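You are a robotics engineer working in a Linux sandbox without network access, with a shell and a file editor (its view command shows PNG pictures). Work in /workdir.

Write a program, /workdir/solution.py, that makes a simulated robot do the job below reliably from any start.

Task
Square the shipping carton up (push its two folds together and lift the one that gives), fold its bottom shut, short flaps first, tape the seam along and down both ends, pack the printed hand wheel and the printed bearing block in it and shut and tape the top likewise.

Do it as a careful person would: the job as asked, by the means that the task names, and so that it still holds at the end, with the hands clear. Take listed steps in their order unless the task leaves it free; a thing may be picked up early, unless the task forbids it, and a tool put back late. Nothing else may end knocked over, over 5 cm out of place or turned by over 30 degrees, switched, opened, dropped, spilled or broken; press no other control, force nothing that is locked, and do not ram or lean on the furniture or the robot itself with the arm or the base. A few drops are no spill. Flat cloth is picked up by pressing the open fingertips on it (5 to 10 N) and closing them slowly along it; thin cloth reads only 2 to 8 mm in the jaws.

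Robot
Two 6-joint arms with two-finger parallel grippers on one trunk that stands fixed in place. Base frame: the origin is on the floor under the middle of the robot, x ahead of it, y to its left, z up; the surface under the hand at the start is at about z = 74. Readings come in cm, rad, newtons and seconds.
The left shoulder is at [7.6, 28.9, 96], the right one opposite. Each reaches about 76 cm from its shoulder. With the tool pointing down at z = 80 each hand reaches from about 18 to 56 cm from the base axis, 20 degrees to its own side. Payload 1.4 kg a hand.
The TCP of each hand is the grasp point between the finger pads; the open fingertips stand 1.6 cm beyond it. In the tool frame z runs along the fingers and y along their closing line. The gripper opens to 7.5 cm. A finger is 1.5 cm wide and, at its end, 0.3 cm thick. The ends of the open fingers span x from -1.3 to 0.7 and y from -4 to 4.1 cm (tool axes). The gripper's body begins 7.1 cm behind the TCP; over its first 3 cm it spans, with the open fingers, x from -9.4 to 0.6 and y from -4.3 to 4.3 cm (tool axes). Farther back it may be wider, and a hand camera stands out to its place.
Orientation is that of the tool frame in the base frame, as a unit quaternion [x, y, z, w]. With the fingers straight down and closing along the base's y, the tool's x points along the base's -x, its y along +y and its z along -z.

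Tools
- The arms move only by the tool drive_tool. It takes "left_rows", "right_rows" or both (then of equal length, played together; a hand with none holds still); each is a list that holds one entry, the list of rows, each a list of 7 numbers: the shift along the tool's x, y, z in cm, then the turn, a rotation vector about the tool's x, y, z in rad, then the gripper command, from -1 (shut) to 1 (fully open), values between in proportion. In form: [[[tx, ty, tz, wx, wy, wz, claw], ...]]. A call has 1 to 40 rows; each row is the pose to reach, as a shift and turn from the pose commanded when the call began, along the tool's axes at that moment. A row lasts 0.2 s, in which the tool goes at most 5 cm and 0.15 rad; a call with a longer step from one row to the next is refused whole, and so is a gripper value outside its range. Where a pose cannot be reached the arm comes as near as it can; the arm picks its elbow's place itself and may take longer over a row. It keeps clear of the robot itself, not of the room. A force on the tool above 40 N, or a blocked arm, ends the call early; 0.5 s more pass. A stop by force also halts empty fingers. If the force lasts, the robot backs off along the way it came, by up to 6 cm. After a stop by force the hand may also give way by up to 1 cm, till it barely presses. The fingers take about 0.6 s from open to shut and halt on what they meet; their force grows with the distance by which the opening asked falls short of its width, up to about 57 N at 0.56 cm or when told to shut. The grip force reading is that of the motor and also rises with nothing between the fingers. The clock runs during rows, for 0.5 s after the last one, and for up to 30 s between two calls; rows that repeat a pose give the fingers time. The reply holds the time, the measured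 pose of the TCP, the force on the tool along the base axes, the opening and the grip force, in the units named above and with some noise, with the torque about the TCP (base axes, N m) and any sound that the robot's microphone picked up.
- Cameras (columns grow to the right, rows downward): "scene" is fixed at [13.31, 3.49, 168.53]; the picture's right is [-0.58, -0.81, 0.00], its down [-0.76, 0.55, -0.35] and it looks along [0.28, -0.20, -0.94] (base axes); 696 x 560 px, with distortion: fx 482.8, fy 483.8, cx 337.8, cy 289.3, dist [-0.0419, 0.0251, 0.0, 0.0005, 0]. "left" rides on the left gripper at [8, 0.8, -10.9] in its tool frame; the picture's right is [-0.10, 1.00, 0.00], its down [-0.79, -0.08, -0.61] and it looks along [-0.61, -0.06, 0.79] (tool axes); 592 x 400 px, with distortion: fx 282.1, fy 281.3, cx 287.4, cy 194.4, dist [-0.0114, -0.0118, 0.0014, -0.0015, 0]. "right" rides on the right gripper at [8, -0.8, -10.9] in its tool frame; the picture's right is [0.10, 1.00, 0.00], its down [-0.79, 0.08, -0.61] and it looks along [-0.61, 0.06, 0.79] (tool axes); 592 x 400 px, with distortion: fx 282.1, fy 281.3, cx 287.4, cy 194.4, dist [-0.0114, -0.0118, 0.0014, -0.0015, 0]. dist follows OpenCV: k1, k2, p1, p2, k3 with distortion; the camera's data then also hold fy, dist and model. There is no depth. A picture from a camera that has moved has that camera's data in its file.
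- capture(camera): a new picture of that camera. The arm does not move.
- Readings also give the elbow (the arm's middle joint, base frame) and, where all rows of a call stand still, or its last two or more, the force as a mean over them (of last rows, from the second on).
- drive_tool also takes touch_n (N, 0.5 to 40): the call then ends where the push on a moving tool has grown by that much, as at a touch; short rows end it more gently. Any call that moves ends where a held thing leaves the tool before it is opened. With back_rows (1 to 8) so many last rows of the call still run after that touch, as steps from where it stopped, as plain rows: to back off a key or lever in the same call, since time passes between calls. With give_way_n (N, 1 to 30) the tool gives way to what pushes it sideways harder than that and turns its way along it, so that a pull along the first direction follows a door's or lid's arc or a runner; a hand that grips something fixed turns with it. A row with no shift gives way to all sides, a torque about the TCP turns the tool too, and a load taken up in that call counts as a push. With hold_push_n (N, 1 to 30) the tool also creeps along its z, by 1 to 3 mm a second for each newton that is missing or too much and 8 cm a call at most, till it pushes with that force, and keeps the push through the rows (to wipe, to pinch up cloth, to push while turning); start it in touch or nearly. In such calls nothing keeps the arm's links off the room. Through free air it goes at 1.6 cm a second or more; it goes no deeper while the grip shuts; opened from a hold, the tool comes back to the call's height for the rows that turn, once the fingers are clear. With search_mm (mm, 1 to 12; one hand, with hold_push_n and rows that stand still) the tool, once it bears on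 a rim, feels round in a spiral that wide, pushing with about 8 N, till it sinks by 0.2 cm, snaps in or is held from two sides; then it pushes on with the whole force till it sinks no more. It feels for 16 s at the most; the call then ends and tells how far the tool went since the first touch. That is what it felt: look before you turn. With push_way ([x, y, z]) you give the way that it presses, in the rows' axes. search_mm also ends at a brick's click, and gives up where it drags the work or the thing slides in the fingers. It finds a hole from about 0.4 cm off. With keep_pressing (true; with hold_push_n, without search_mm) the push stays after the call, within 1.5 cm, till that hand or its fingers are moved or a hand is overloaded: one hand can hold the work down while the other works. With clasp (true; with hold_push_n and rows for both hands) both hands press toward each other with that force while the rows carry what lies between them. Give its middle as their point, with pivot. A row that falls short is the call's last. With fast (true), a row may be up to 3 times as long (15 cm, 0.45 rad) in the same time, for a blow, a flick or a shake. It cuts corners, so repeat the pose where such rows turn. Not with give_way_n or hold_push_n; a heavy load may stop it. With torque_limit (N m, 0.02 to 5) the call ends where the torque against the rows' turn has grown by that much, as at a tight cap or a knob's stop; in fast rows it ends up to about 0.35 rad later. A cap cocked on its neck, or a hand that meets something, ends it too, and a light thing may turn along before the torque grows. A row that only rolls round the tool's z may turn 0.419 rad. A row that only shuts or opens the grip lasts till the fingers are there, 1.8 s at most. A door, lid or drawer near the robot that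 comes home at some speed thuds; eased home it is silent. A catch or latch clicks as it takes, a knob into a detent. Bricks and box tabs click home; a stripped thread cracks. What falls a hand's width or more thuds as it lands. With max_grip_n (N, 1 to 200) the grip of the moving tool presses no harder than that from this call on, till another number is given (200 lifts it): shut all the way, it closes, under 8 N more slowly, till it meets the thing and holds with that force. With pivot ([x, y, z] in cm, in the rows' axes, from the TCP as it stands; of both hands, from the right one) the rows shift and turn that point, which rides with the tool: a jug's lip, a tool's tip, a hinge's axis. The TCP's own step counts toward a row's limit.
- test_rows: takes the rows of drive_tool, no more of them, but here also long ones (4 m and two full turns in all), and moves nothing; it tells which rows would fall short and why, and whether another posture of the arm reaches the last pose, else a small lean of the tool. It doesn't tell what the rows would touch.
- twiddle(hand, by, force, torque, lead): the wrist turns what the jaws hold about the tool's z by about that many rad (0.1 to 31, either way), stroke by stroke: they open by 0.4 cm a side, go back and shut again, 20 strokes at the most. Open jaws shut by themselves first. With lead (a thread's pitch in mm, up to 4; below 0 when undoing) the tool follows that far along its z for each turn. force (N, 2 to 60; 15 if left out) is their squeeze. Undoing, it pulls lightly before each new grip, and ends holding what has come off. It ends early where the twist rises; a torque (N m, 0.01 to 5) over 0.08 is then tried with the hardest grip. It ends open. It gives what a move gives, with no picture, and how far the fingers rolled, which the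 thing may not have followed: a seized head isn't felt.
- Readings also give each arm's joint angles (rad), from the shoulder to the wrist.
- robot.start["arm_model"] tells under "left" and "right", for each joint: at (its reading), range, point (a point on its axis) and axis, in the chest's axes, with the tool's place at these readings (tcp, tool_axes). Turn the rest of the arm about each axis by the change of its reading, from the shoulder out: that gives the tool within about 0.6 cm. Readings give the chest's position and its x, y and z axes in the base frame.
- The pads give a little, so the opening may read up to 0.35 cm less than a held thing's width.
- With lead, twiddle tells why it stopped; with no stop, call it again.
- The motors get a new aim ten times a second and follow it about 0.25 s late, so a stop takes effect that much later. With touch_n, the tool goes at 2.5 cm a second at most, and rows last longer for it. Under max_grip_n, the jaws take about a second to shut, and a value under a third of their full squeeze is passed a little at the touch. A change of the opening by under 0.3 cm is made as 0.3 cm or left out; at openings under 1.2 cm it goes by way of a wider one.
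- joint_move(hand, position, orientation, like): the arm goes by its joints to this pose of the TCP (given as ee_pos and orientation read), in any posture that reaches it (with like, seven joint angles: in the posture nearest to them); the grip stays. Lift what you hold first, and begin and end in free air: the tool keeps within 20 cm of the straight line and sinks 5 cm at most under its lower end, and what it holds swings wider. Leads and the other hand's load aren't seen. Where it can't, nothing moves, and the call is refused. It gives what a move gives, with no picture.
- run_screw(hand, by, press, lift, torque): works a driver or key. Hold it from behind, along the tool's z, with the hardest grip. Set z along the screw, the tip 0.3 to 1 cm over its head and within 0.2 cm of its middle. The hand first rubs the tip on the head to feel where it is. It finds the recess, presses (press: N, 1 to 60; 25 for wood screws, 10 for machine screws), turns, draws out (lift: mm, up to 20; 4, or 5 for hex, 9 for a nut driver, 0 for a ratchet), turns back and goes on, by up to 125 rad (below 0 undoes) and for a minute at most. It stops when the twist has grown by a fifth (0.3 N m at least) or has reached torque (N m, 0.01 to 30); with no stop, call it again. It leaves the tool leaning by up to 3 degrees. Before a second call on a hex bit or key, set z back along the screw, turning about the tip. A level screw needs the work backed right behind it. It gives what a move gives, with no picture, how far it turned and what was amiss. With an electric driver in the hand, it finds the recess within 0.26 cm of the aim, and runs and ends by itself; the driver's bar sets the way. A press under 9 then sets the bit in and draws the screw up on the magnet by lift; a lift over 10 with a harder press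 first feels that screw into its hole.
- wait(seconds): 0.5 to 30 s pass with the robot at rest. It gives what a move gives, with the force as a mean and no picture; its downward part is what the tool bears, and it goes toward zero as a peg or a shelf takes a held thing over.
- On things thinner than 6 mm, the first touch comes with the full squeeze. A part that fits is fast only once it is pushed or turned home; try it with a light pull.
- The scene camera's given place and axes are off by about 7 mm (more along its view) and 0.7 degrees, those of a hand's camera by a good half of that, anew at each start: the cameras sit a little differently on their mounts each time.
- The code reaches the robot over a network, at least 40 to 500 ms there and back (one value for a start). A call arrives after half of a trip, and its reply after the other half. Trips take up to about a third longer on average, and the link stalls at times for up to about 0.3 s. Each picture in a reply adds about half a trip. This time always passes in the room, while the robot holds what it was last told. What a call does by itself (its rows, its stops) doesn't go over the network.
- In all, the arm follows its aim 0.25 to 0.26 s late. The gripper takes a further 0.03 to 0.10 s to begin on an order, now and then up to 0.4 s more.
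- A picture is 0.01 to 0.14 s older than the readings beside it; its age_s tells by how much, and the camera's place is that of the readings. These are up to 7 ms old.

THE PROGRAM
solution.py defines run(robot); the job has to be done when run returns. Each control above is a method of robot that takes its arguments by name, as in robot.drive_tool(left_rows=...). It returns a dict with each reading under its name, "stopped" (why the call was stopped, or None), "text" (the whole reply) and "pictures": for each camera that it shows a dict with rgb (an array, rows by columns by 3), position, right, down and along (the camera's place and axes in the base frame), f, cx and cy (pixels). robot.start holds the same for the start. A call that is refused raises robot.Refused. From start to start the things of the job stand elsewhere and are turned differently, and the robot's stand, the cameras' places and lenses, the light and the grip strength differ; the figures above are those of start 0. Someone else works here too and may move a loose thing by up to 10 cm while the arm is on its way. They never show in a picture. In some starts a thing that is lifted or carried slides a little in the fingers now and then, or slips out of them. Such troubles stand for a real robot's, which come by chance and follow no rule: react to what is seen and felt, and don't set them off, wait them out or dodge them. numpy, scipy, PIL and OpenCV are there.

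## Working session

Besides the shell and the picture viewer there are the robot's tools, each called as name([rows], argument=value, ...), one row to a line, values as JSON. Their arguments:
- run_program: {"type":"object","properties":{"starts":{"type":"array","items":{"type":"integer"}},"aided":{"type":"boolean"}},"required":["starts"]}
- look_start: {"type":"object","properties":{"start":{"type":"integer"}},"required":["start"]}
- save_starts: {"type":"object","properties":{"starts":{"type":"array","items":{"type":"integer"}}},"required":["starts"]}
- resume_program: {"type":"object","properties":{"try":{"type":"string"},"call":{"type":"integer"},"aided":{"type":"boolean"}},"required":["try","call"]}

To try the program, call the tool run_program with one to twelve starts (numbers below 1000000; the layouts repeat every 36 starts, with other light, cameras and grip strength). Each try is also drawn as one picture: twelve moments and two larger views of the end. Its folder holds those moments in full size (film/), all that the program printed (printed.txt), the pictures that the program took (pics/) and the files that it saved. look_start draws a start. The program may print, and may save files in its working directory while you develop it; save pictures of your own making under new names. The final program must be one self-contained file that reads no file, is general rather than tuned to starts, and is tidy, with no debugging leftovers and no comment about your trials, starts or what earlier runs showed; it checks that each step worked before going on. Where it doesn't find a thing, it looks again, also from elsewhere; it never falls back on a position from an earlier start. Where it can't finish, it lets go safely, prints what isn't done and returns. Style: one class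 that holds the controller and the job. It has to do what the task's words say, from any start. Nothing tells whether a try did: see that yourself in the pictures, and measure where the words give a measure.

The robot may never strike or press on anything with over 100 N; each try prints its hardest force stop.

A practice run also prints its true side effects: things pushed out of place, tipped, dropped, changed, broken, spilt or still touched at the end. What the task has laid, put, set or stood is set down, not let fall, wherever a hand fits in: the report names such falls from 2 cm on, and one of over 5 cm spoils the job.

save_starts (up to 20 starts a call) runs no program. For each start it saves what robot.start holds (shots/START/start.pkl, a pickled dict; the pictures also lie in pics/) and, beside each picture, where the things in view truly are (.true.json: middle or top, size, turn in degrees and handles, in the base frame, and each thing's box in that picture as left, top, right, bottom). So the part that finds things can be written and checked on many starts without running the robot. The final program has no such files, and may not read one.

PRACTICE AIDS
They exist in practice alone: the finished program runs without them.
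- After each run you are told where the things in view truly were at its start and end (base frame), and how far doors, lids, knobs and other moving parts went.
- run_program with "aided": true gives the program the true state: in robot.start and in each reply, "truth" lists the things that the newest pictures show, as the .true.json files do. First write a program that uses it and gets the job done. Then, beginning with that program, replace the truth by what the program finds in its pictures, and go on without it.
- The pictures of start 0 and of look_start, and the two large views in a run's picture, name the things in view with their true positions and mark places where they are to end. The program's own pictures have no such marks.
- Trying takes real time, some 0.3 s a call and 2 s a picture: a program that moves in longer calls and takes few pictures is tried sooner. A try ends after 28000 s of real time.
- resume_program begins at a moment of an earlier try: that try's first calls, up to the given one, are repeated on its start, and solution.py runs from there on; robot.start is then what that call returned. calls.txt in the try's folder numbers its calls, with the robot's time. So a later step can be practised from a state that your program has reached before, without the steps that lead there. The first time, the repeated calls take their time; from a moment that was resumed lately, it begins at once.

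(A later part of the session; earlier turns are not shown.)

```bash
cd /workdir; cat src/5_tape.py
```

```text
    # ---------------------------------------------------------------- the tape gun

    def gun_pose(self, gun, hold, grip=GUN_GRIP):
        return gun.centre + Rz(gun.yaw) @ grip, Rz(gun.yaw) @ hold

    @staticmethod
    def gun_load(hold, grip):
        return np.column_stack([(GUN_BALLS[:, :3] - grip) @ hold, GUN_BALLS[:, 3]])

    def taping_ease(self, gun):
        """How well the right hand can take the gun for taping as it lies."""
        pose = self.gun_pose(gun, GUN_HOLD)
        return self.ease("right", [pose, self.above(pose, 8)], 5.2, ("gun", "arm"))

    def take_gun(self, hold, grip=GUN_GRIP):
        """Takes the gun by its handle. Gives the place where it lay."""
        self.travel({"right": (*self.above(self.gun_pose(self.things["gun"], hold, grip), 8), 6.5)})
        gun = self.see_close("right", "gun")
        self.gun_home, self.gun_taken = self.gun_home if self.gun_taken else gun, True
        pose = self.gun_pose(gun, hold, grip)
        self.follow({"right": [self.above(pose, 5), pose]}, speed=1.5)
        del self.things["gun"]
        if not 1.5 < self.grip(0, "right") < 3.2:
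            self.follow({"right": [(*pose, 6.5), self.above(pose, 8)]})
            raise Trouble("the fingers missed the gun's handle")
        self.load["right"] = self.gun_load(hold, grip)
        self.put_down["right"] = lambda: self.bring_gun(gun, hold, grip)
        return gun

    def lift_gun(self, hold, grip=GUN_GRIP):
        self.follow({"right": [self.carrying(self.shifted("right", 7 * Z), hold, grip)]}, speed=1.2, hold=0)

    def bring_gun(self, goal, hold, grip=GUN_GRIP):
        self.give_room("right")
        pose = self.gun_pose(goal, hold, grip)
        self.travel({"right": self.carrying((pose[0] + 7 * Z, pose[1]), hold, grip)}, speed=2.5)
        self.set_gun_down(goal, hold, grip)

    def carrying(self, pose, hold, grip, share=1.0):
        return pushing("right", pose, ((GUN_MIDDLE - grip) @ hold, share * GUN_WEIGHT * Z))

    def set_gun_down(self, gun, hold, grip=GUN_GRIP):
        pose = self.gun_pose(gun, hold, grip)
        self.follow({"right": [self.carrying((pose[0] + 0.6 * Z, pose[1]), hold, grip), pose]}, speed=1)
        self.let_go("right", "gun")
        self.things["gun"] = gun
        self.follow({"right": [self.above(pose, 8)]}, hold=0)

    def swivel_gun(self, goal):
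        """Takes the gun from its handle's end and lays it at the goal."""
        gun, options = self.things["gun"], []
        for pitch, roll, back in product((0, 12, 24, 36), (0, -10, -20), (0, 2.5)):
            hold, grip = Rx(roll) @ Ry(-pitch) @ DOWN, GUN_GRIP - back * X
            poses = [self.gun_pose(place, hold, grip) for place in (gun, goal)]
            ease = self.ease("right", poses + [self.above(pose, 8) for pose in poses], 5.2, ("gun", "arm"))
            options.append((ease - pitch / 200 - back / 10 + roll / 50, hold, grip))
        _, hold, grip = max(options, key=lambda option: option[0])
        gun = self.take_gun(hold, grip)
        first, last = (self.gun_pose(place, hold, grip) for place in (gun, goal))
        if abs(first[0][1] - last[0][1]) > 12:
            self.lift_gun(hold, grip)
            return self.bring_gun(goal, hold, grip)
        self.follow({"right": [self.carrying((p + 2 * Z, R), hold, grip) for p, R in
                               (first, between(first, last, 0.5), last)]}, speed=1.2, turn=0.09, hold=0)
        self.set_gun_down(goal, hold, grip)

    def gun_rest(self):
        """Where to lay the gun so that the hand gets the grip that taping needs: at home, or swung round near it."""
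        if self.taping_ease(self.gun_home) >= 0.9:
            return self.gun_home
        handle = self.gun_pose(self.gun_home, DOWN)[0]
        handle[0] = min(handle[0], max(self.edge + 11, 33))
        places = [Thing(handle - Rz(yaw) @ GUN_GRIP, yaw) for yaw in range(20, 85, 5)]
        return max(places, key=lambda place: self.taping_ease(place) - place.yaw / 1000)

    # ---------------------------------------------------------------- taping

    def seam_axes(self):
        """Axes along the seam away from the robot, to its left and up."""
        return Rz(self.long_axis())

    def roller_pose(self, place, pitch):
        """The hand's pose that puts the gun's roller at a place, given in the seam's axes from the middle of the top.
        An offset to the side comes mostly from the gun sitting askew in the fingers."""
        gun = self.seam_axes() @ Ry(pitch) @ Rx(90) @ Ry(2 * self.offset[1])
        return self.rim() + BOARD / 2 * Z + self.seam_axes() @ place + gun @ (GUN_GRIP - ROLLER), gun @ GUN_HOLD

    def roller_command(self, place, pitch, force=(0, 0, 0)):
        return pushing("right", self.roller_pose(place + self.trim + self.offset, pitch),
                       ((GUN_MIDDLE - GUN_GRIP) @ GUN_HOLD, GUN_WEIGHT * Z),
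                       ((ROLLER - GUN_GRIP) @ GUN_HOLD, self.seam_axes() @ force))

    def roller(self):
        """Where the readings put the roller, in the seam's axes."""
        p, R = self.pose("right")
        return (p + R @ GUN_HOLD.T @ (ROLLER - GUN_GRIP) - self.rim() - BOARD / 2 * Z) @ self.seam_axes() - self.offset

    def roll(self, place, pitch, force=(0, 0, 0), steer=(1, 1, 1), tries=1, speed=0.8):
        """Moves the roller and corrects its place along the axes that are steered. Counts the rips of drawn tape."""
        rips = 0
        for _ in range(tries):
            self.follow({"right": [self.roller_command(place, pitch, force)]}, speed=speed)
            rips += self.heard.count("rip")
            error = (place - self.roller()) * steer
            self.trim = np.clip(self.trim + 0.7 * error, -2.5, 2.5)
            if np.abs(error).max() < 0.3:
                break
        return rips

    def feel(self, place, pitch, toward, force=2.5):
        """Pushes the gun on a face of the carton that it should meet at this place, and corrects the offset by that."""
        for depth in (0, 1.5, 3):
            self.roll(place + depth * toward, pitch, force * toward, 1 - np.abs(toward))
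            beyond = (self.roller() - place) @ toward
            if beyond < depth + 0.6:
                self.offset = self.offset + beyond * toward
                return
        raise Trouble("the gun does not meet the carton")

    def gun_joints(self, way):
        """The right arm's joint angles along a way of the roller, and the least room to their limits."""
        solved = [inverse("right", self.roller_pose(V(*place), pitch)) for *place, pitch in way]
        return np.array([q for q, _ in solved]), min(reach for _, reach in solved)

    def press_seam(self, along, stops, skews, way):
        """Ease and commands, one for each (height, force, opening), for the left hand to bear on both long flaps
        while the gun goes its way."""
        right, options = self.gun_joints(way)[0], []
        for skew, tilt in product(skews, (42, 50, 58)):
            R = leaning(heading(self.long_axis() + skew), tilt)
            poses = [(*touching("left", self.rim() + self.seam_axes() @ V(along, 0, BOARD / 2 + height), R, -force * Z,
                                V(0.6, 0, 1.6)), width) for height, force, width in stops]
            left = np.tile(inverse("left", poses[-1])[0], (len(way), 1))
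            room = self.clearance("left", left, stops[-1][2], ("carton",), right).min()
            options.append((min(self.ease("left", poses), room / 2 + 0.5) + room / 1000, poses))
        return max(options, key=lambda option: option[0])

    def flap_press(self):
        return self.press_seam(-3, ((7, 0, 7.5), (4, 0, 7.5), (2, 6, 7), (1, 10.5, 6), (0.5, 13, 5.5), (0, 15, 5)), (-25,), FAR_WAY)

    def anchor_press(self):
        return self.press_seam(5, [(5, 0, 1.5), (0.3, 0, 1.5)] + [(0, force, 1.5) for force in (8, 13, 17)], (-75, -60, -45), NEAR_WAY)

    def bear_down(self, poses):
        """Presses the left hand on the seam, through these poses or until it presses hard enough."""
        self.travel({"left": poses[0]})
        if self.way_out.get("right") is None:
            self.check_carton()
        self.way_out["left"] = lambda: self.follow({"left": [poses[1][:2], poses[0][:2]]}, speed=1.5, hold=0)
        for way in [poses[1:3]] + [[pose] for pose in poses[3:]]:
            self.follow({"left": way}, speed=1)
            if self.now["left_wrist_force"][2] > 24:
                return

    def leave_seam(self):
        """Takes the roller off the carton and upward, which cuts the tape."""
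        along, _, height = self.roller()
        along += 2 * np.sign(along) * (height < 0)
        pitch = np.interp(along, (-11, -7, -2, 3, 9), (46, 50, 65, 78, 86))
        self.follow({"right": [self.roller_command(V(along, 0, height), pitch)]}, speed=0.8)
        self.follow({"right": [self.roller_command(V(along, 0, 8), max(pitch, 60))]}, speed=1.5)

    def tape(self):
        """Holds the long flaps down and rolls tape up the far wall, along the seam and down the near wall."""
        self.trim, self.offset = np.zeros(3), np.zeros(3)
        self.give_room("right")
        rest = self.gun_rest()
        self.take_gun(GUN_HOLD)
        self.lift_gun(GUN_HOLD)
        self.bear_down(self.flap_press()[1])
        if self.tip("left")[2] > self.rim()[2] + 2.4:
            raise Trouble("the long flaps don't lie flat")
        self.set_flaps(1, 90)
        self.travel({"right": self.roller_command(V(7.5, -6, 5), 86)}, speed=2.5)
        self.way_out["right"] = self.leave_seam
        self.feel_for_carton()
        self.tape_wall(REACH, 88, -4.5 * X, (-2.6, -4, -5.2, -4, -2.6, -0.9))
        self.tape_far_end()
        self.way_out.pop("left")()
        self.travel({"left": self.shifted("left", self.seam_axes() @ V(-2, 20, 2))})
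        self.tape_top(np.arange(7.6, -7.8, -0.9))
        self.roll_top(-7.7, 2)
        self.bear_down(self.anchor_press()[1])
        self.tape_near_end()
        self.tape_wall(-REACH, 36, V(4.2, 0, -0.5), (-2.6, -1.2, -2.6, -4, -5.2))
        self.rolled = True
        for hand in HANDS[::-1]:
            self.way_out.pop(hand)()
        self.bring_gun(rest, GUN_HOLD)

    def tape_wall(self, along, pitch, force, heights):
        """Rolls up and down a wall, and again a little to the side until the tape rips all the way."""
        middle, total = self.offset[1], 0
        for attempt, aside in enumerate(ASIDE):
            self.offset[1] = middle + aside
            if attempt:
                self.roll(V(along + np.sign(along) * 0.8, 0, heights[0]), pitch, tries=2)
            rips = sum(self.roll(V(along, 0, height), pitch, force, (0, 1, 1)) for height in heights)
            total += rips
            if rips >= 3:
                return
        if total < 4:
            raise Trouble("the tape does not take on the end wall")
        self.offset[1] = middle

    def feel_for_carton(self):
        """Touches the carton's top and far wall with the gun, to learn how far off the readings are."""
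        self.roll(V(7.5, -6, 3.2), 86)
        self.feel(V(7.5, -6, ROLLER_RADIUS), 86, -Z, 3.5)
        self.follow({"right": [self.roller_command(place, 87) for place in (V(7.5, -6, 3), V(REACH + 2, 0, 3))]}, hold=0)
        self.roll(V(REACH + 2, 0, -3), 88, tries=2, speed=1.5)
        self.feel(V(REACH, 0, -3), 88, -X)

    def roll_top(self, along, force=7):
        """Rolls to a place on the seam. Gives the count of rips, or None if the roller has dropped over an edge."""
        pitch = np.interp(along, (-11, -9.5, -7, -2, 3, 9), (36, 42, 50, 65, 78, 83))
        rips = self.roll(V(along, 0, ROLLER_RADIUS), pitch, -force * Z, (1, 1, 0))
        drop = ROLLER_RADIUS + 0.5 - self.roller()[2]
        if drop < 1:
            self.offset[2] -= drop
            return rips

    def land(self, along, pitch):
        """Sets the roller on the seam from above."""
        self.roll(V(along, 0, 3.2), pitch, tries=2)
        self.roll(V(along, 0, ROLLER_RADIUS), pitch, -3.5 * Z, (1, 1, 0))
        self.offset[2] += self.roller()[2] - ROLLER_RADIUS

    def tape_far_end(self):
        """Lifts the roller over the far edge, sets it down and rolls back to that edge."""
        def climb():
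            self.trim[0] = 0
            self.roll(V(REACH + 0.8, 0, -0.5), 88, steer=(0, 1, 0))
            self.roll(V(REACH + 0.3, 0, 3.2), 86, tries=2)
            self.land(7.6, 83)
        climb()
        for along in (7.6, 8.4, 9.1, 9.7, 10.2):
            if self.roll_top(along) is None:
                return climb()

    def tape_top(self, stops):
        """Rolls along the seam. Where the tape stops ripping, it goes back and tries a little to the side."""
        k, last, attempt, middle = 0, 1, 0, self.offset[1]
        while k < len(stops):
            if self.roll_top(stops[k]) and k >= last:
                last, attempt, middle = k, 0, self.offset[1]
            k += 1
            if k - last > 3:
                attempt = (attempt + 1) % 5
                self.offset[1] = middle + ASIDE[attempt]
                k, last = (last + 1, last) if attempt else (k, k - 1)

    def tape_near_end(self):
        """Rolls on until the roller drops over the near edge, and feels for the wall below it."""
        for along in np.arange(-7.7, -15, -0.7):
            if self.roll_top(along, 6) is None:
                break
        else:
            raise Trouble("the gun does not find the near edge")
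        self.offset[0] += self.roller()[0] + REACH - 0.6
        self.trim[0] = 0
        self.roll(V(-REACH - 1.2, 0, -1.5), 36, steer=(1, 1, 0))
        self.roll(V(-REACH - 1.2, 0, -3), 36, tries=2)
        self.feel(V(-REACH, 0, -3), 36, X)

    # ---------------------------------------------------------------- the job

    def next_step(self):
        """What is to be done next, by what was last seen: its name, the action and how often it may be tried."""
        carton, top = self.carton, self.taped > 0
        if not self.stands:
            return "find the things", self.survey, 3
        end, gun = "top" if top else "bottom", self.things["gun"]
        if self.taped == 2:
            if np.linalg.norm(gun.centre - self.gun_home.centre) > 2.5 or abs(wrap(gun.yaw - self.gun_home.yaw)) > 14:
                return "put the tape gun back", lambda: self.swivel_gun(self.gun_home), 5
            return None
        if not standing(carton):
            if carton.shear < 30:
                return "open the flat carton", self.open_up, 16
            return "stand the carton " + ("on its bottom" if top else "up"), self.stand_up, 4
        if top != self.top_is_up():
            return "turn the carton over", self.tip_over, 4 * top
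        for name in PARTS:
            if top and name not in self.packed:
                return "pack the " + name, lambda: self.pack(name), 6
        long, short = carton.flaps[int(top), ::2].min(), carton.flaps[int(top), 1::2].min()
        shorts, longs = (f"fold the {kind} {end} flaps" for kind in ("short", "long"))
        place = self.stands[top][0] if top else self.square_place()
        across = self.stands_at(place, 90, 1 if top else 2)
        flat = 80 + 6 * across + 5 * self.tries[longs] - 3 * max(self.tries[shorts] - 1, 0)  # else the long flaps jam
        if long < 35 and short < flat:
            if not top and abs(carton.shear - 90) > 6 and carton.flaps[0, 1::2].max() < 20:
                if not self.stands_at(place, 90, 4):
                    return "turn the carton to square it", lambda: self.turn(place, 90), 4
                return "square the carton", self.twist, 5
            if not across:
                return f"turn the carton for its short {end} flaps", lambda: self.turn(place, 90), 7
            if self.jammed:
                return f"spread the long {end} flaps", self.spread, 3
            return shorts, lambda: self.fold(0), 7
        if long < 35:
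            if not self.stands_at(*self.stands[top]):
                return f"turn the carton for its long {end} flaps", lambda: self.turn(*self.stands[top]), 9
            return longs, lambda: self.fold(1), 4
        if not self.stands_at(*self.stands[top], 2) and self.tries["slide the carton to tape its " + end] < 3:
            return "slide the carton to tape its " + end, lambda: self.shove(*self.stands[top]), 3
        if self.taping_ease(gun) < 0.5:
            return "lay the gun ready", lambda: self.swivel_gun(self.gun_rest()), 10
        return "tape the " + end, self.tape, 5

    def let_loose(self):
        """After a trouble: draws the hands back and sets down what they still hold."""
        self.wait(1)
        for hand in HANDS:
            if self.load[hand] is not None and self.now[hand + "_width"] < 0.6:
                self.load[hand] = None
                del self.put_down[hand]
                self.way_out.pop(hand, None)
        for hand in HANDS[::-1]:
            self.attempt(lambda: self.withdraw(hand))
        for put_down in list(self.put_down.values()):
            put_down()

    def attempt(self, *actions):
        """Runs the actions, up to the first trouble. Tells whether there was none."""
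        try:
            for action in actions:
                action()
            return True
        except (Trouble, self.robot.Refused) as trouble:
            self.trouble = str(trouble)
            return False

    def run(self):
        while step := self.next_step():
            name, action, limit = step
            self.tries[name] += 1
            checks = [self.see_carton, self.find_missing] if self.stands else []
            if self.tries[name] > limit or not (self.attempt(action, *checks) or any(
                    self.attempt(self.let_loose, *checks) for _ in range(3))):
                self.attempt(self.let_loose)
                print("Not done: could not", name, "nor do what comes after it. Last trouble:", self.trouble)
                return
        print("Done: the carton is packed and taped.")


def run(robot):
    Job(robot).run()
```

```bash
cd /workdir; sed -n 250,348p src/4_steps.py
```

```text
    def set_on_table(self, hand, place):
        """Lowers the fingertips to a place on the table. Gives the place at which the hand feels it."""
        if not self.touch(hand, self.at_fold(hand, place - 1.5 * Z), 2.8):
            raise Trouble("the " + hand + " hand does not find the table")
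        return self.tip(hand)

    def open_up(self):
        way = self.flat_way()
        self.make_room(way)
        if len(way) > 1:
            self.slide_along(way)
        else:
            self.crease_height = 0.3 + (self.crease_height + self.open_flat(self.crease_height) - 0.3) % 1.1

    def open_flat(self, height):
        """Pushes the two folds together, lifts the right one and carries it over the top. The right fingertips have
        to meet the fold at the height of its crease: gives how much higher to try next."""
        left, middle = self.carton.axes[:, 0], self.carton.centre * V(1, 1, 0) + TABLE * Z
        places = {hand: middle + SIDE[hand] * (LONG + SHORT + 1.6) * left for hand in HANDS}
        self.travel({hand: self.at_fold(hand, places[hand] + 4.5 * Z) for hand in HANDS})
        self.check_carton()
        corner, fold = (self.set_on_table(hand, places[hand]) for hand in HANDS)
        fold, start = fold + height * Z, fold
        self.follow({"left": [self.at_fold("left", corner, -3 * Z)], "right": [self.at_fold("right", fold + 0.3 * Z)]})
        for way in np.arange(0.35, 7.5, 0.35):
            self.follow({"right": [self.at_fold("right", fold + way * left)]}, hold=2)
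            met = way > 1 and V(*self.now["right_wrist_force"]) @ left < -4
            if met:
                break
            fold[2] += np.clip(start[2] + height - self.tip("right")[2], -0.3, 0.3) * 0.6
        fold, span = self.tip("right"), np.linalg.norm(self.tip("left") - self.tip("right"))

        def arc(angle, force, out=0):
            place = fold + 2 * SHORT * left + (2 * SHORT + out) * (Z * sin(angle) - left * cos(angle))
            return self.at_fold("right", place, force * unit(corner - place))
        if met:
            stops = ((0, 5), (7, 8), (10, 14), (10, 19), (20, 17), (34, 12))
            self.follow({"right": [arc(*stop) for stop in stops],
                         "left": [self.at_fold("left", corner, -3 * Z - 0.6 * force * left) for _, force in stops]}, speed=0.5, hold=2)
        stiff = met and np.linalg.norm(self.tip("left") - self.tip("right")) > span - 1.6
        if not met:
            way = [self.at_fold("right", fold + 4 * Z)]
        elif stiff:
            self.follow({"right": [arc(20, 8)], "left": [self.at_fold("left", corner, -2 * Z)]}, speed=1, hold=0)
            way = [arc(3, 3), arc(2, 0, 2), arc(15, 0, 3)]
        else:
            self.follow({"right": [arc(45, 6), arc(65, 2), arc(85, 2, -0.8), arc(107, 2, -1.2)],
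                         "left": [self.at_fold("left", corner, -2 * Z, tilt) for tilt in (35, 40, 48, 52)]}, speed=1)
            self.wait(25)
            way = [arc(85, 0, -0.8), arc(65, 0), arc(52, 0), arc(47, 0, 4)]
            self.carton = resting(corner - left * (LONG + 4.4), self.carton.axes, 55, self.carton.flaps)
        self.follow({"right": way}, speed=1, hold=0)
        self.follow({"left": [self.shifted("left", 2 * left + 4 * Z)]}, hold=0)
        return 0.15 if stiff else -0.1 if met else -0.23

    def stand_up(self):
        """Takes the lying carton by the uppermost flap of its near end and stands it on its far end."""
        carton, options = self.carton, []
        taped = carton.axes[0, 2] < 0
        away = carton.axes[:, 2] * (-1 if taped else 1)
        if taped:
            end, deep, tall, back = self.pack_place(), 2 * LONG, 2 * WALL - 0.4, 0
        else:
            end, deep, tall, back = self.square_place(), 2 * SHORT * sin(carton.shear), FLAP + 2 * WALL, SHORT * cos(carton.shear)
        yaw = azimuth(away)
        for hand, aside, steep, flat in product(HANDS[::-1], (0,) if taped else (0, 2.5, -2.5), (80, 74), (10, 16, 22, 30)):
            def hold(share, tipped, pitch, lift=0.0, width=0.0, out=0.0):
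                R = Rz(yaw * (1 - share)) @ Ry(min(pitch, steep)) @ frame(X, SIDE[hand] * Y)
                swing = deep * sin(min(tipped, flat - 10)) * away
                hinge = ((1 - share) * (first + swing) + share * last) * V(1, 1, 0)
                height = TABLE + BOARD / 2 + deep * cos(tipped) + tall * sin(tipped) + lift
                return hinge + height * Z - (4.9 + out) * R[:, 2], R, width
            first = carton.centre + Rz(yaw) @ V(0.4 * taped - WALL, aside - back, 0)
            last = end + V(deep / 2, aside - back, 0)
            sink = 0.4 - 4.9 * sin(flat)
            way = [hold(0, 0, flat + 14, sink + 3, 7, 5.5), hold(0, 0, flat + 7, sink - 1.8, 7, 5.5), hold(0, 0, flat, sink, 7),
                   hold(0, 0, flat, sink, 2.5), hold(0, flat - 10, flat), hold(0.1, flat - 2, flat), hold(0.35, 36, 40, 0.5), hold(0.55, 52, 55, 1),
                   hold(0.75, 70, 72, 1.5), hold(1, 90, 80, 2.5), hold(1, 90, 80, 1.6)]
            leave = [hold(1, 90, 76, 0, 4.5, 3), hold(1, 90, 66, 0, 4.5, 5.5)]
            options.append((self.ease(hand, way + leave, 4.5) - flat / 100 - abs(aside) / 100, hand, way, leave))
        _, hand, way, leave = max(options, key=lambda option: option[0])
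        self.give_room(hand)
        self.travel({hand: way[0]})
        self.check_carton()
        self.follow({hand: way[1:4]}, speed=1.5, hold=0)
        self.follow({hand: way[4:5]}, speed=1, hold=0, max_grip_n=30)
        self.pinch(hand)
        self.follow({hand: way[5:]}, speed=1.2, turn=0.08, hold=2)
        self.grip(4.5, hand)
        self.follow({hand: leave}, speed=1.5, hold=0)
        self.carton = resting(end, Ry(90) @ Rz(-yaw) @ carton.axes, carton.shear, carton.flaps)

    def pinch(self, *hands):
        if self.grip(0, *hands, force=30) < 0.12:
            self.grip(5, *hands)
            self.follow({hand: [self.above(self.aim[hand])] for hand in hands}, hold=0)
            raise Trouble("the fingers missed the flap")

    # ---------------------------------------------------------------- the standing carton
```

```bash
cd /workdir; cat src/1_geo.py; cat dev/devx.py; cat dev/lg.py
```

```text
"""Squares up a flat shipping carton, shuts and tapes its bottom, packs two printed parts and shuts and tapes the top.

Lengths are in cm, forces in N, angles in degrees (joint angles in rad). A pose is (position, axes) in the base frame.
"""
import re
from collections import Counter, namedtuple
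from contextlib import suppress
from itertools import chain, product

import cv2
import numpy as np
from scipy.optimize import least_squares, minimize
from scipy.spatial.transform import Rotation as Rot


def V(*numbers):
    return np.array(numbers, float)


def unit(v):
    return np.asarray(v, float) / np.linalg.norm(v, axis=-1, keepdims=True)


def sin(angle):
    return np.sin(np.radians(angle))


def cos(angle):
    return np.cos(np.radians(angle))


def wrap(angle, period=360):
    return (angle + period / 2) % period - period / 2


def heading(angle):
    return V(cos(angle), sin(angle), 0)


def azimuth(v):
    return np.degrees(np.arctan2(v[1], v[0]))


def spin(axis, rad):
    """Rotation matrices about a coordinate axis, one for each angle."""
    i, j = (axis + 1) % 3, (axis + 2) % 3
    R = np.zeros(np.shape(rad) + (3, 3))
    R[..., axis, axis] = 1
    R[..., i, i] = R[..., j, j] = np.cos(rad)
    R[..., j, i] = np.sin(rad)
    R[..., i, j] = -R[..., j, i]
    return R


def Rx(angle):
    return spin(0, np.radians(angle))


def Ry(angle):
    return spin(1, np.radians(angle))


def Rz(angle):
    return spin(2, np.radians(angle))


def frame(z, x):
    """Axes with this z, and with an x as near to the given one as can be."""
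    z = unit(z)
    x = unit(x - z * (z @ x))
    return np.column_stack([x, np.cross(z, x), z])


def leaning(toward, tilt):
    """Fingers that point down and lean toward a level direction, with the camera under them."""
    return frame(toward * sin(tilt) - Z * cos(tilt), -toward)


def between(a, b, share):
    turn = Rot.from_matrix(a[1].T @ b[1]).as_rotvec()
    return a[0] + share * (b[0] - a[0]), a[1] @ Rot.from_rotvec(share * turn).as_matrix()


def apart(a, b):
    """Distance and angle (rad) between two poses."""
    return np.linalg.norm(a[0] - b[0]), np.arccos(np.clip((np.trace(a[1].T @ b[1]) - 1) / 2, -1, 1))


def box_distance(points, box):
    centre, R, half = box
    d = np.abs((points - centre) @ R) - half
    return np.linalg.norm(np.maximum(d, 0), axis=-1) + np.minimum(d.max(-1), 0)


X, Y, Z = np.eye(3)
DOWN = leaning(X, 0)
TABLE = 74.0

# The arms. The left one is the mirror image of the right one.
HANDS = ("left", "right")
SIDE = {"left": 1.0, "right": -1.0}
OTHER = {"left": "right", "right": "left"}
SHOULDER = V(6, -30, 96)
LOW = V(-2.583, -1.536, 0.035, -1.536, 0.035, -2.059)
HIGH = V(3.019, 2.059, 3.054, 1.536, 3.107, 2.059)
STIFFNESS = V(296, 320, 320, 8.8, 8.8, 8.8)  # N m per rad, from the command to the true joint
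FLEX = 0.25  # give that the readings don't show, as a share of that which they show
TIP, LENS = V(0, 0, 1.6), V(8, 0, -10.9)
FINGER_END = V(*product((-0.4, 0.6), (-0.15, 0.15), [1.3]), *product((-2, 0.8), (-1.1, 1.1), [-1.5]))
TRUNK = (V(2, 0, 60), np.eye(3), V(15, 45, 29))
POST, POST_RADIUS = V(-6.4, 0), 5.5
# Balls (x, y, z, radius) that cover the upper arm, the forearm, the wrist, the hand and a shut finger.
BALLS = [np.array(balls, float) for balls in (
    [(0, 0, 7, 5), (0, 0, 13, 4.5), (0, 0, 19, 4.5), (0, 0, 26.4, 5.5)],
    [(4, 0, 5, 5), (10, 0, 6, 4), (15, 0, 6, 3.8), (20, 0, 6, 3.8), (24.5, 0, 6, 4.5)],
    [(3.7, 0, 3, 4.2), (7.4, 0, 0, 3.8), (7.4, 0, 6, 3.8)],
    [(-4.4, 0, -13.5, 3.4), (-4.4, 0, -10.3, 3.2), (-8.2, 0, -9, 2), (-1.5, 2.4, -7.5, 2.3), (-1.5, -2.4, -7.5, 2.3),
     (-4.5, 2.6, -7.5, 2.2), (-4.5, -2.6, -7.5, 2.2), (-7.4, 2.4, -7.2, 2.3), (-7.4, -2.4, -7.2, 2.3),
     (0.5, 0, -12.3, 1.5), (3, 0, -12.3, 1.5), (5.5, 0, -12.3, 1.5), (8.4, -0.8, -12.2, 2.2)],
    [(0, 0.2, 0.9, 0.8), (-0.4, 0.4, -0.7, 1.2), (-1.2, 0.7, -2.6, 1.7), (-1.2, 1.1, -5, 1.8), (-3.4, 1.1, -4.4, 1.8),
     (-6.6, 1.1, -5.9, 1.8)])]
RADII = np.concatenate([balls[:, 3] for balls in BALLS + BALLS[-1:]])


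def links(hand, q):
    """Frames of upper arm, forearm, wrist and tool for joint angles of shape (..., 6)."""
    q = np.moveaxis(np.asarray(q, float), -1, 0)
    R0 = spin(2, q[0])
    p1, R1 = SHOULDER + R0 @ V(2, 0, 0), R0 @ spin(1, q[1])
    p2, R2 = p1 + R1 @ V(0, 0, 26.4), R1 @ spin(1, q[2] - np.pi / 2)
    p3, R3 = p2 + R2 @ V(24.5, 0, 6), R2 @ spin(1, q[3])
    R4 = R3 @ spin(2, np.pi / 2 - q[4]) @ spin(0, q[5]) @ Ry(90)
    p4 = p3 + R3 @ V(7.4, 0, 0) + R4 @ V(4.4, 0, 16.63)
    mirror = V(1, -SIDE[hand], 1)
    return [(p * mirror, R * np.outer(mirror, mirror)) for p, R in ((p1, R1), (p2, R2), (p3, R3), (p4, R4))]


def forward(hand, q):
    return links(hand, q)[-1]


def inverse(hand, pose):
    """Joint angles for a pose, and the room (rad) that is left to their limits: below 0 it is out of reach."""
    mirror = V(1, -SIDE[hand], 1)
    p, R = pose[0] * mirror, pose[1] * np.outer(mirror, mirror)
    wrist = p - R @ V(4.4, 0, 16.63) - SHOULDER
    q1 = np.arctan2(wrist[1], wrist[0])
    A = spin(2, -q1) @ R
    yaw = np.arcsin(np.clip(A[1, 2], -1, 1))
    pitch = (np.arctan2(-A[2, 2], A[0, 2]) + np.pi / 2) % (2 * np.pi) - np.pi / 2
    B = (spin(1, pitch) @ spin(2, yaw)).T @ A
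    out, up = np.hypot(*wrist[:2]) - 2 - 7.4 * np.cos(pitch), wrist[2] + 7.4 * np.sin(pitch)
    upper, fore, span = 26.4, np.hypot(24.5, 6), np.hypot(out, up)
    bend = np.arccos(np.clip((span ** 2 - upper ** 2 - fore ** 2) / (2 * upper * fore), -1, 1))
    q2 = np.arctan2(out, up) - np.arctan2(fore * np.sin(bend), upper + fore * np.cos(bend))
    q3 = bend + np.arctan2(6, 24.5)
    q = V(q1, q2, q3, pitch - q2 - q3 + np.pi / 2, np.pi / 2 - yaw, np.arctan2(B[2, 1], B[1, 1]))
    return q, min((q - LOW).min(), (HIGH - q).min(), (upper + fore - span) / 10)


def within_reach(hand, pose):
    """The pose, or a near one if it lies a little beyond the joints' limits."""
    q, room = inverse(hand, pose)
    if room > 0.005:
        return pose

    def miss(q):
        p, R = forward(hand, q)
        return np.r_[p - pose[0], 15 * Rot.from_matrix(R @ pose[1].T).as_rotvec()]
    fit = least_squares(miss, np.clip(q, LOW + 0.006, HIGH - 0.006), bounds=(LOW + 0.005, HIGH - 0.005), max_nfev=15)
    if np.linalg.norm(fit.fun) > 3.5:
        raise Trouble("a pose is out of reach")
    return forward(hand, fit.x)


def pushing(hand, pose, *loads):
    """The command under which the soft arm rests at this pose and exerts the loads: (point in tool axes, force)."""
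    q = inverse(hand, pose)[0]
    p, R = forward(hand, q + 1e-5 * np.vstack([np.zeros(6), np.eye(6)]))
    for point, force in loads:
        moved = p + R @ point
        q = q + (moved[1:] - moved[0]) @ force * 1e3 / STIFFNESS
    return forward(hand, q)


def touching(hand, place, R, force=(0, 0, 0), tip=TIP):
    """The command that puts the fingertips at a place, pushing with a force."""
    pose = (place - R @ tip, R)
    return pushing(hand, pose, (tip, force)) if np.any(force) and inverse(hand, pose)[1] > -0.1 else pose


def arm_balls(hand, q, width, load=None):
    """Middles and radii of the balls that cover an arm and its load (balls in tool axes)."""
    mirror = V(1, -SIDE[hand], 1)
    finger = BALLS[4][:, :3] + V(0, width / 2, 0)
    tool = [BALLS[3][:, :3] * mirror, finger, finger * V(1, -1, 1)] + ([] if load is None else [load[:, :3]])
    local = [balls[:, :3] * mirror for balls in BALLS[:3]] + [np.vstack(tool)]
    middles = [p[..., None, :] + points @ np.swapaxes(R, -1, -2) for (p, R), points in zip(links(hand, q), local)]
    return np.concatenate(middles, -2), RADII if load is None else np.r_[RADII, load[:, 3]]


# The carton. Its axes run along the long walls, across them and from bottom to top. Shear is the angle between
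# the walls; flaps are the angles (90 is shut) at the bottom and at the top, each long, short, long and short.
Carton = namedtuple("Carton", "centre axes shear flaps")
LONG, SHORT, WALL, FLAP, BOARD = 10.68, 7.68, 4.8, 7.6, 0.35
CREASE = (19, 26)  # N cm that bend a short flap and a long one
LYING = np.column_stack([Y, Z, X])
BOTTOM_UP = np.column_stack([X, -Y, -Z])


def panels(carton):
    """Corners of the four walls and the eight flaps."""
    across = V(-cos(carton.shear), sin(carton.shear), 0)
    posts = [LONG * a * X + SHORT * b * across for a, b in ((-1, -1), (1, -1), (1, 1), (-1, 1))]
    a, b = np.array(posts), np.roll(posts, -1, 0)
    along, half = np.array([X, across, -X, -across]), (WALL - V(0, 0.4, 0, 0.4))[:, None] * Z
    quads = [[a - half, b - half, b + half, a + half]]
    for end, angles in zip((-1, 1), carton.flaps[..., None]):
        c, d = a + 0.3 * along + end * half, b - 0.3 * along + end * half
        out = FLAP * (cos(angles) * end * Z + sin(angles) * along[:, [1, 0, 2]] * V(-1, 1, 0))
        quads.append([c, d, d + out, c + out])
    return carton.centre + np.swapaxes(quads, 1, 2).reshape(12, 4, 3) @ carton.axes.T


def resting(place, axes, shear, flaps):
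    """A carton that rests on the table. The flaps may be given in pairs: bottom short and long, top short and long."""
    flaps = np.array(flaps, float).reshape(2, -1)
    carton = Carton(V(place[0], place[1], 0), axes, shear, flaps if flaps.size == 8 else flaps[:, [1, 0, 1, 0]])
    return carton._replace(centre=carton.centre + Z * (TABLE + BOARD / 2 - panels(carton)[..., 2].min()))


def standing(carton):
    return abs(carton.axes[2, 2]) > 0.5


def carton_box(carton):
    local = (panels(carton).reshape(-1, 3) - carton.centre) @ carton.axes
    low, high = local.min(0) - BOARD / 2, local.max(0) + BOARD / 2
    return carton.centre + carton.axes @ (low + high) / 2, carton.axes, (high - low) / 2


# Loose things lie at a middle and a yaw. The gun's axes run to its nose, to the left of that and up as it lies.
Thing = namedtuple("Thing", "centre yaw")
PARTS = ("block", "wheel")
SIZE = {"block": V(7.2, 2.8, 3.4), "wheel": V(5.1, 5.1, 3.0), "gun": V(30.7, 12.5, 5.8)}
GUN_BALLS = np.array([(3.6, 0.75, 0, 6), (-13, -1.85, 0, 3), (-9, -1.85, 0, 3), (-4.5, -1.85, 0, 3),
                      (10.3, -2.5, 0, 3), (13.6, -4, 1.4, 2.2), (13.6, -4, -1.4, 2.2)])
GUN_GRIP = V(-6.5, -1.85, -0.5)
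GUN_HOLD = Ry(-10) @ DOWN @ Rz(180)  # the tool's axes in the gun's while taping
GUN_WEIGHT, GUN_MIDDLE = 4.3, V(1.5, 0, 0)
ROLLER, ROLLER_RADIUS = V(14.15, -5.05, 0), 1.2
REACH = LONG + 2.2  # from the carton's middle to the roller on an end wall
# The roller's outermost places (along, beside and over the seam) and the gun's pitch there.
FAR_WAY = ((7.5, -14, -3, 86), (15, 0, -3, 88), (13, 0, -5.2, 88), (13.5, 0, 3, 86), (7.6, 0, 1.2, 82))
NEAR_WAY = ((-7.7, 0, 1.2, 48), (-14.5, 0, -1, 36), (-13, 0, -5.2, 36))
ASIDE = (0, 0.9, -0.9, 1.8, -1.8, 2.9, -2.9, 4, -4)  # where to try beside the seam if the tape doesn't take


def thing_balls(name, thing):
    balls = {"gun": GUN_BALLS, "wheel": np.array([(0, 0, -0.5, 2.8)]),
             "block": np.array([(-2, 0, -0.5, 2.1), (0, 0, 0, 2), (2, 0, -0.5, 2.1)])}[name]
    return np.column_stack([thing.centre + balls[:, :3] @ Rz(thing.yaw).T, balls[:, 3]])


class Trouble(Exception):
    """A step did not go as it should."""


import pickle, base64, time, traceback
from scipy.optimize import least_squares
np.set_printoptions(precision=1, suppress=True, linewidth=200)
NAMES={"block":"printed bearing block","wheel":"printed hand wheel","gun":"red tape gun"}
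class Spy:
    def __init__(s,robot,job): s.r=robot; s.start=robot.start if not CFG.get('state') else {**robot.start,'pictures':{'scene':{'position':(0,0,0)}}}; s.Refused=robot.Refused; s.n=CFG.get("call",0); s.job=job
    def __getattr__(s,k):
        f=getattr(s.r,k)
        def g(**a):
            r=f(**a); s.n+=1; s.job.spy(k,a,r); return r
        return g
def things_of(r):
    t=r.get("truth"); t=t["things"] if isinstance(t,dict) else t
    return {x["name"]:x for x in t or []}
LAST=[2.0]
def true_carton(T,guess):
    obs=[]
    for k,w in enumerate(("front","left","back","right")):
        n="shipping carton"+("" if w=="front" else f" {w} wall")
        if n in T: obs.append((k,0,V(*T[n]["centre"])))
        for e,end in ((-1,"bottom"),(1,"top")):
            n=f"shipping carton {w} {end} flap"
            if n in T: obs.append((k,e,V(*T[n]["pivot"])))
    if len(obs)<5:
        if "shipping carton" not in T or "shipping carton inside" not in T: return None
        f=V(*T["shipping carton"]["centre"]); v=V(*T["shipping carton inside"]["top"])-f; a=-heading(T["shipping carton"]["yaw"])
        if abs(v@a)>1.5: return None
        R=Rot.align_vectors([a,unit(v)],[X,unit(V(0,7.6,-4.2))],weights=[1,5])[0].as_matrix(); sh=LAST[0]
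        return Carton(f+SHORT*R@V(-cos(sh),sin(sh),0),R,sh,np.full((2,4),np.nan))
    ang={w:T.get(f"shipping carton {w} wall",{}).get("now") for w in ("left","right","back")}
    sh=[a if w!="back" else 180-a for w,a in ang.items() if a is not None]
    def res(x,R0):
        R=Rot.from_rotvec(x[3:6]).as_matrix()@R0; d=V(-cos(x[6]),sin(x[6]),0)
        W=[-SHORT*d,LONG*X,SHORT*d,-LONG*X]
        return np.r_[np.concatenate([x[:3]+R@(W[k]+e*(4.8-.4*(k%2))*Z)-p for k,e,p in obs]),[(x[6]-s)*.3 for s in sh]]
    m=np.mean([o[2] for o in obs],0)
    fits=[(least_squares(res,np.r_[m,0,0,0,sh[0] if sh else 90],args=(R0,)),R0) for R0 in ([guess.axes,guess.axes@Rz(180)] if guess else [LYING,Rz(90)@LYING,Rz(-90)@LYING])]
    f,R0=min(fits,key=lambda f:f[0].cost); x=f.x
    fl=np.array([[T.get(f"shipping carton {w} {end} flap",{}).get("now",np.nan) for w in ("front","left","back","right")] for end in ("bottom","top")])
    LAST[0]=x[6]
    return Carton(x[:3],Rot.from_rotvec(x[3:6]).as_matrix()@R0,x[6],fl)
def show(c):
    k=np.argmax(abs(c.axes[2])); tilt=np.degrees(np.arccos(min(1,abs(c.axes[2,k]))))
    return f"c={c.centre} up={'+-'[int(c.axes[2,k]<0)]}{'abt'[k]} yaw={azimuth(c.axes[:,2 if k<2 else 0]):.0f} tilt={tilt:.0f} sh={c.shear:.0f} fl="+"|".join(" ".join("-" if np.isnan(v) else f"{v:.0f}" for v in r) for r in np.reshape(c.flaps,(2,-1)))
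def pack_(v):
    return ("C",tuple(v)) if isinstance(v,Carton) else ("T",tuple(v)) if isinstance(v,Thing) else {k:pack_(x) for k,x in v.items()} if isinstance(v,dict) else v
def unpack_(v):
    if isinstance(v,tuple) and len(v)==2 and isinstance(v[0],str): return (Carton if v[0]=="C" else Thing)(*v[1])
    return {k:unpack_(x) for k,x in v.items()} if isinstance(v,dict) else v
_fs=fingertip_shift
def fingertip_shift(b,pose):
    r=_fs(b,pose); open("log.txt","a").write(f"  # TIPS {pose[0]} tilt{np.degrees(np.arccos(-pose[1][2,2])):.0f} az{azimuth(pose[1][:,2]):.0f} y{pose[1][2,1]:.1f} {r[0]} {r[1]:.2f}\n"); return r
class Dev(Job):
    def __init__(s,robot):
        s.T={}; s.flaps=np.zeros((2,4)); s.tag=""; s.k=-1; s.loose=False; s.errs=[]
        super().__init__(Spy(robot,s)); s.T=things_of(robot.start)
        if CFG.get("state"): s.__dict__.update(unpack_(pickle.loads(base64.b64decode(CFG["state"])))); LAST[0]=s.carton.shear if s.carton else 2; s.tries=Counter(s.tries); s.overhead=unit(s.eye-V(43,-8,TABLE))[2]>0.4
    def spy(s,k,a,r):
        if "truth" in r: s.T=things_of(r)
        line=f"[{s.robot.n}] {k[:5]} t={r.get('time_s')}"
        if k=="drive_tool":
            for h in HANDS:
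                if h+"_rows" in a: line+=f" {h[0]}{len(a[h+'_rows'][0])} {V(*r[h+'_ee_pos'])} F{V(*r[h+'_wrist_force'])} w{r[h+'_width']}"
        line+=" "+" ".join(l for l in r["text"].split("\n") if "heard" in l)+(" STOP "+r["stopped"][:120] if r.get("stopped") else "")
        if k=="joint_move": line+=" JOINT "+str(V(*r[a["hand"]+"_ee_pos"]))+str(V(*a["position"]))
        if "reach" in r["text"]: line+="\n  # TEXT "+" ".join(l for l in r["text"].split("\n") if "reach" in l)[:400]
        c=true_carton(s.T,s.carton) if s.carton else None
        if c: line+="\n        "+show(c); s.flaps=np.where(np.isnan(c.flaps),s.flaps,c.flaps)
        open("log.txt","a").write(line+"\n")
    def play(s,rows,**o):
        c=CFG.get("chunk")
        if not c or "travel" in [t.name for t in traceback.extract_stack()[-3:]]: return super().play(rows,**o)
        for i in range(0,max(map(len,rows.values())),c): super().play({h:r[i:i+c] for h,r in rows.items()},**o)
    def note(s,*a):
        open("log.txt","a").write("  # "+" ".join(map(str,a))+"\n")
    def capture(s,camera):
        v=super().capture(camera)
        pickle.dump(dict(pic=s.now["pictures"][camera],truth=s.T,true=(lambda c:c and tuple(c))(true_carton(s.T,s.carton)),flaps=s.flaps,tag=s.tag,k=s.k,q={h:s.joints(h) for h in HANDS},read={h:s.reading(h) for h in HANDS},width={h:s.now[h+"_width"] for h in HANDS},load=s.load,carton=s.carton and tuple(s.carton),things={n:tuple(t) for n,t in s.things.items()},lens=s.lens_error,taped=s.taped),open(f"cap{s.robot.n:03d}_{camera}.pkl","wb"))
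        return v
    def true_thing(s,name):
        t=s.T.get(NAMES[name]); return t and Thing(V(*t["centre"]),t["yaw"])
    def see_carton(s):
        want=s.carton; v=super().see_carton(); c=true_carton(s.T,s.carton); x=""
        if c: x=f"ERR {(s.carton.centre-c.centre)[:2]} {np.degrees(apart(c,s.carton)[1]):.0f} sh{wrap(s.carton.shear-c.shear):.0f}"; s.errs.append((s.carton.centre-c.centre)[:2])
        for n,t in s.things.items():
            u=s.true_thing(n)
            if u and np.linalg.norm((u.centre-t.centre)[:2])>1: x+=f" {n}{(t.centre-u.centre)[:2]}"
        s.note("SEEN",show(s.carton),f"mis{misfit(v,s.carton):.2f}",x); return v
    def see_close(s,hand,name):
        t=super().see_close(hand,name); u=s.true_thing(name); s.note("CLOSE",name,t.centre,round(t.yaw),u and (t.centre-u.centre)); return t
    def roll(s,place,pitch,force=(0,0,0),*a,**k):
        d=super().roll(place,pitch,force,*a,**k); g=s.T.get(NAMES["gun"]); c=true_carton(s.T,s.carton); x=""
        if g and c:
            G=s.pose("right")[1]@GUN_HOLD.T; az=s.long_axis()+wrap(azimuth(c.axes[:,0])-s.long_axis(),180)
            x=(V(*g["centre"])+G@ROLLER-c.centre-4.98*Z)@Rz(az)
            x[1]+=14.15*cos(pitch)*sin(wrap(g["yaw"]-azimuth(G[:,0]),180))*(pitch<80)
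        s.note("ROLL",place,round(pitch),V(*force),"read",s.roller()+s.offset,"true~",x,"off",s.offset,"RIP"*d,"SNAP" if "snap" in s.heard else "")
        return d
    def twist(s):
        f=s.follow
        def g(*a,**k): f(*a,**k); s.note("TIPS",round(s.tip("left")[1]-s.tip("right")[1],1))
        s.follow=g
        try: super().twist()
        finally: del s.follow
    def feel(s,*a):
        super().feel(*a); s.note("FEEL",s.offset)
    def plan_stands(s):
        super().plan_stands(); s.note("PLAN edge",s.edge,"side",s.side,"leaflet",s.leaflet.centre,round(s.leaflet.yaw),"lens",s.lens_error[2:],"st",*[f"{p[0]:.0f},{p[1]:.0f},{y}" for p,y in s.stands.values()])
    def save(s,loose):
        s.loose=loose
        pickle.dump(pack_({k:v for k,v in s.__dict__.items() if k not in ("robot","now","T","put_down","follow","way_out","backdrop")}),open(f"state{s.robot.n:03d}.pkl","wb"))
    def next_step(s):
        s.save(False); step=super().next_step()
        if step is None or CFG.get("stop","\0").replace("_"," ") in step[0] or CFG.get("steps",999)<=0:
            print("END",step and step[0],"calls",s.robot.n,"t",round(s.now["time_s"]),"err",np.median(s.errs,0) if s.errs else ""); return None
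        if "steps" in CFG: CFG["steps"]-=1
        s.k+=1; s.tag=step[0]; s.note("STEP",s.k,s.tag,"call",s.robot.n); return step
    def let_loose(s):
        s.save(True); s.note("LOOSE"); super().let_loose()
    def attempt(s,*actions):
        def wrapped(a):
            def f():
                try: a()
                except (Trouble,s.robot.Refused) as e:
                    tb=traceback.extract_tb(e.__traceback__); m=f"T{s.k} {s.tag[:22]} @{s.robot.n}: {str(e)[:75]} "+">".join(t.name for t in tb[1:-1] if t.name not in("play","follow","<lambda>"))
                    print(m); s.note(m); raise
            return f
        return super().attempt(*map(wrapped,actions))
def run(robot):
    job=globals()[CFG.get("cls","Dev")](robot)
    if job.loose:
        for h in HANDS:
            if job.load[h] is not None: job.put_down[h]=lambda: None
        any(job.attempt(job.let_loose,job.see_carton,job.find_missing) for _ in range(3))
    job.run()
#!/usr/bin/env python3
# lg.py run [start] first last : compact log of steps
import sys,glob,re
a=sys.argv[1:]; r=a[0].split(':'); d=sorted(glob.glob(f"/workdir/runs/{int(r[0]):03d}_start{r[1] if len(r)>1 else '*'}"))[0]
lo,hi=(int(a[1]),int(a[2] if len(a)>2 and a[2].isdigit() else a[1])) if len(a)>1 and a[1].isdigit() else (0,99)
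k=-1; last=None; out=[]
for l in open(d+'/log.txt'):
    l=re.sub(r'\s+',' ',l.strip()).replace('[ ','[').replace(' ]',']').replace('drive ','').replace('. ',' ').replace('.]',']')
    m=re.match(r'# STEP (\d+)',l)
    if m: k=int(m[1])
    if not lo<=k<=hi: continue
    if l.startswith('c=['):
        if l!=last and 'n' not in a: out[-1]+='  | '+l[2:].replace('tilt=0 ','').replace('up=','').replace('fl=','').replace('yaw=','y')
        last=l
    elif 'captu' in l: out.append('cap')
    else: out.append(re.sub(r't=\S+ ','',l).replace(' w0.0',''))
for l in out:
    if l=='cap' or ('n' in a and l[0]!='#' and 'STOP' not in l) or ('r' in a and not (l[0]=='#' or 'STOP' in l)) or ('c' in a and l[0]=='#' and 'STEP' not in l): continue
    print(l[:230])
```

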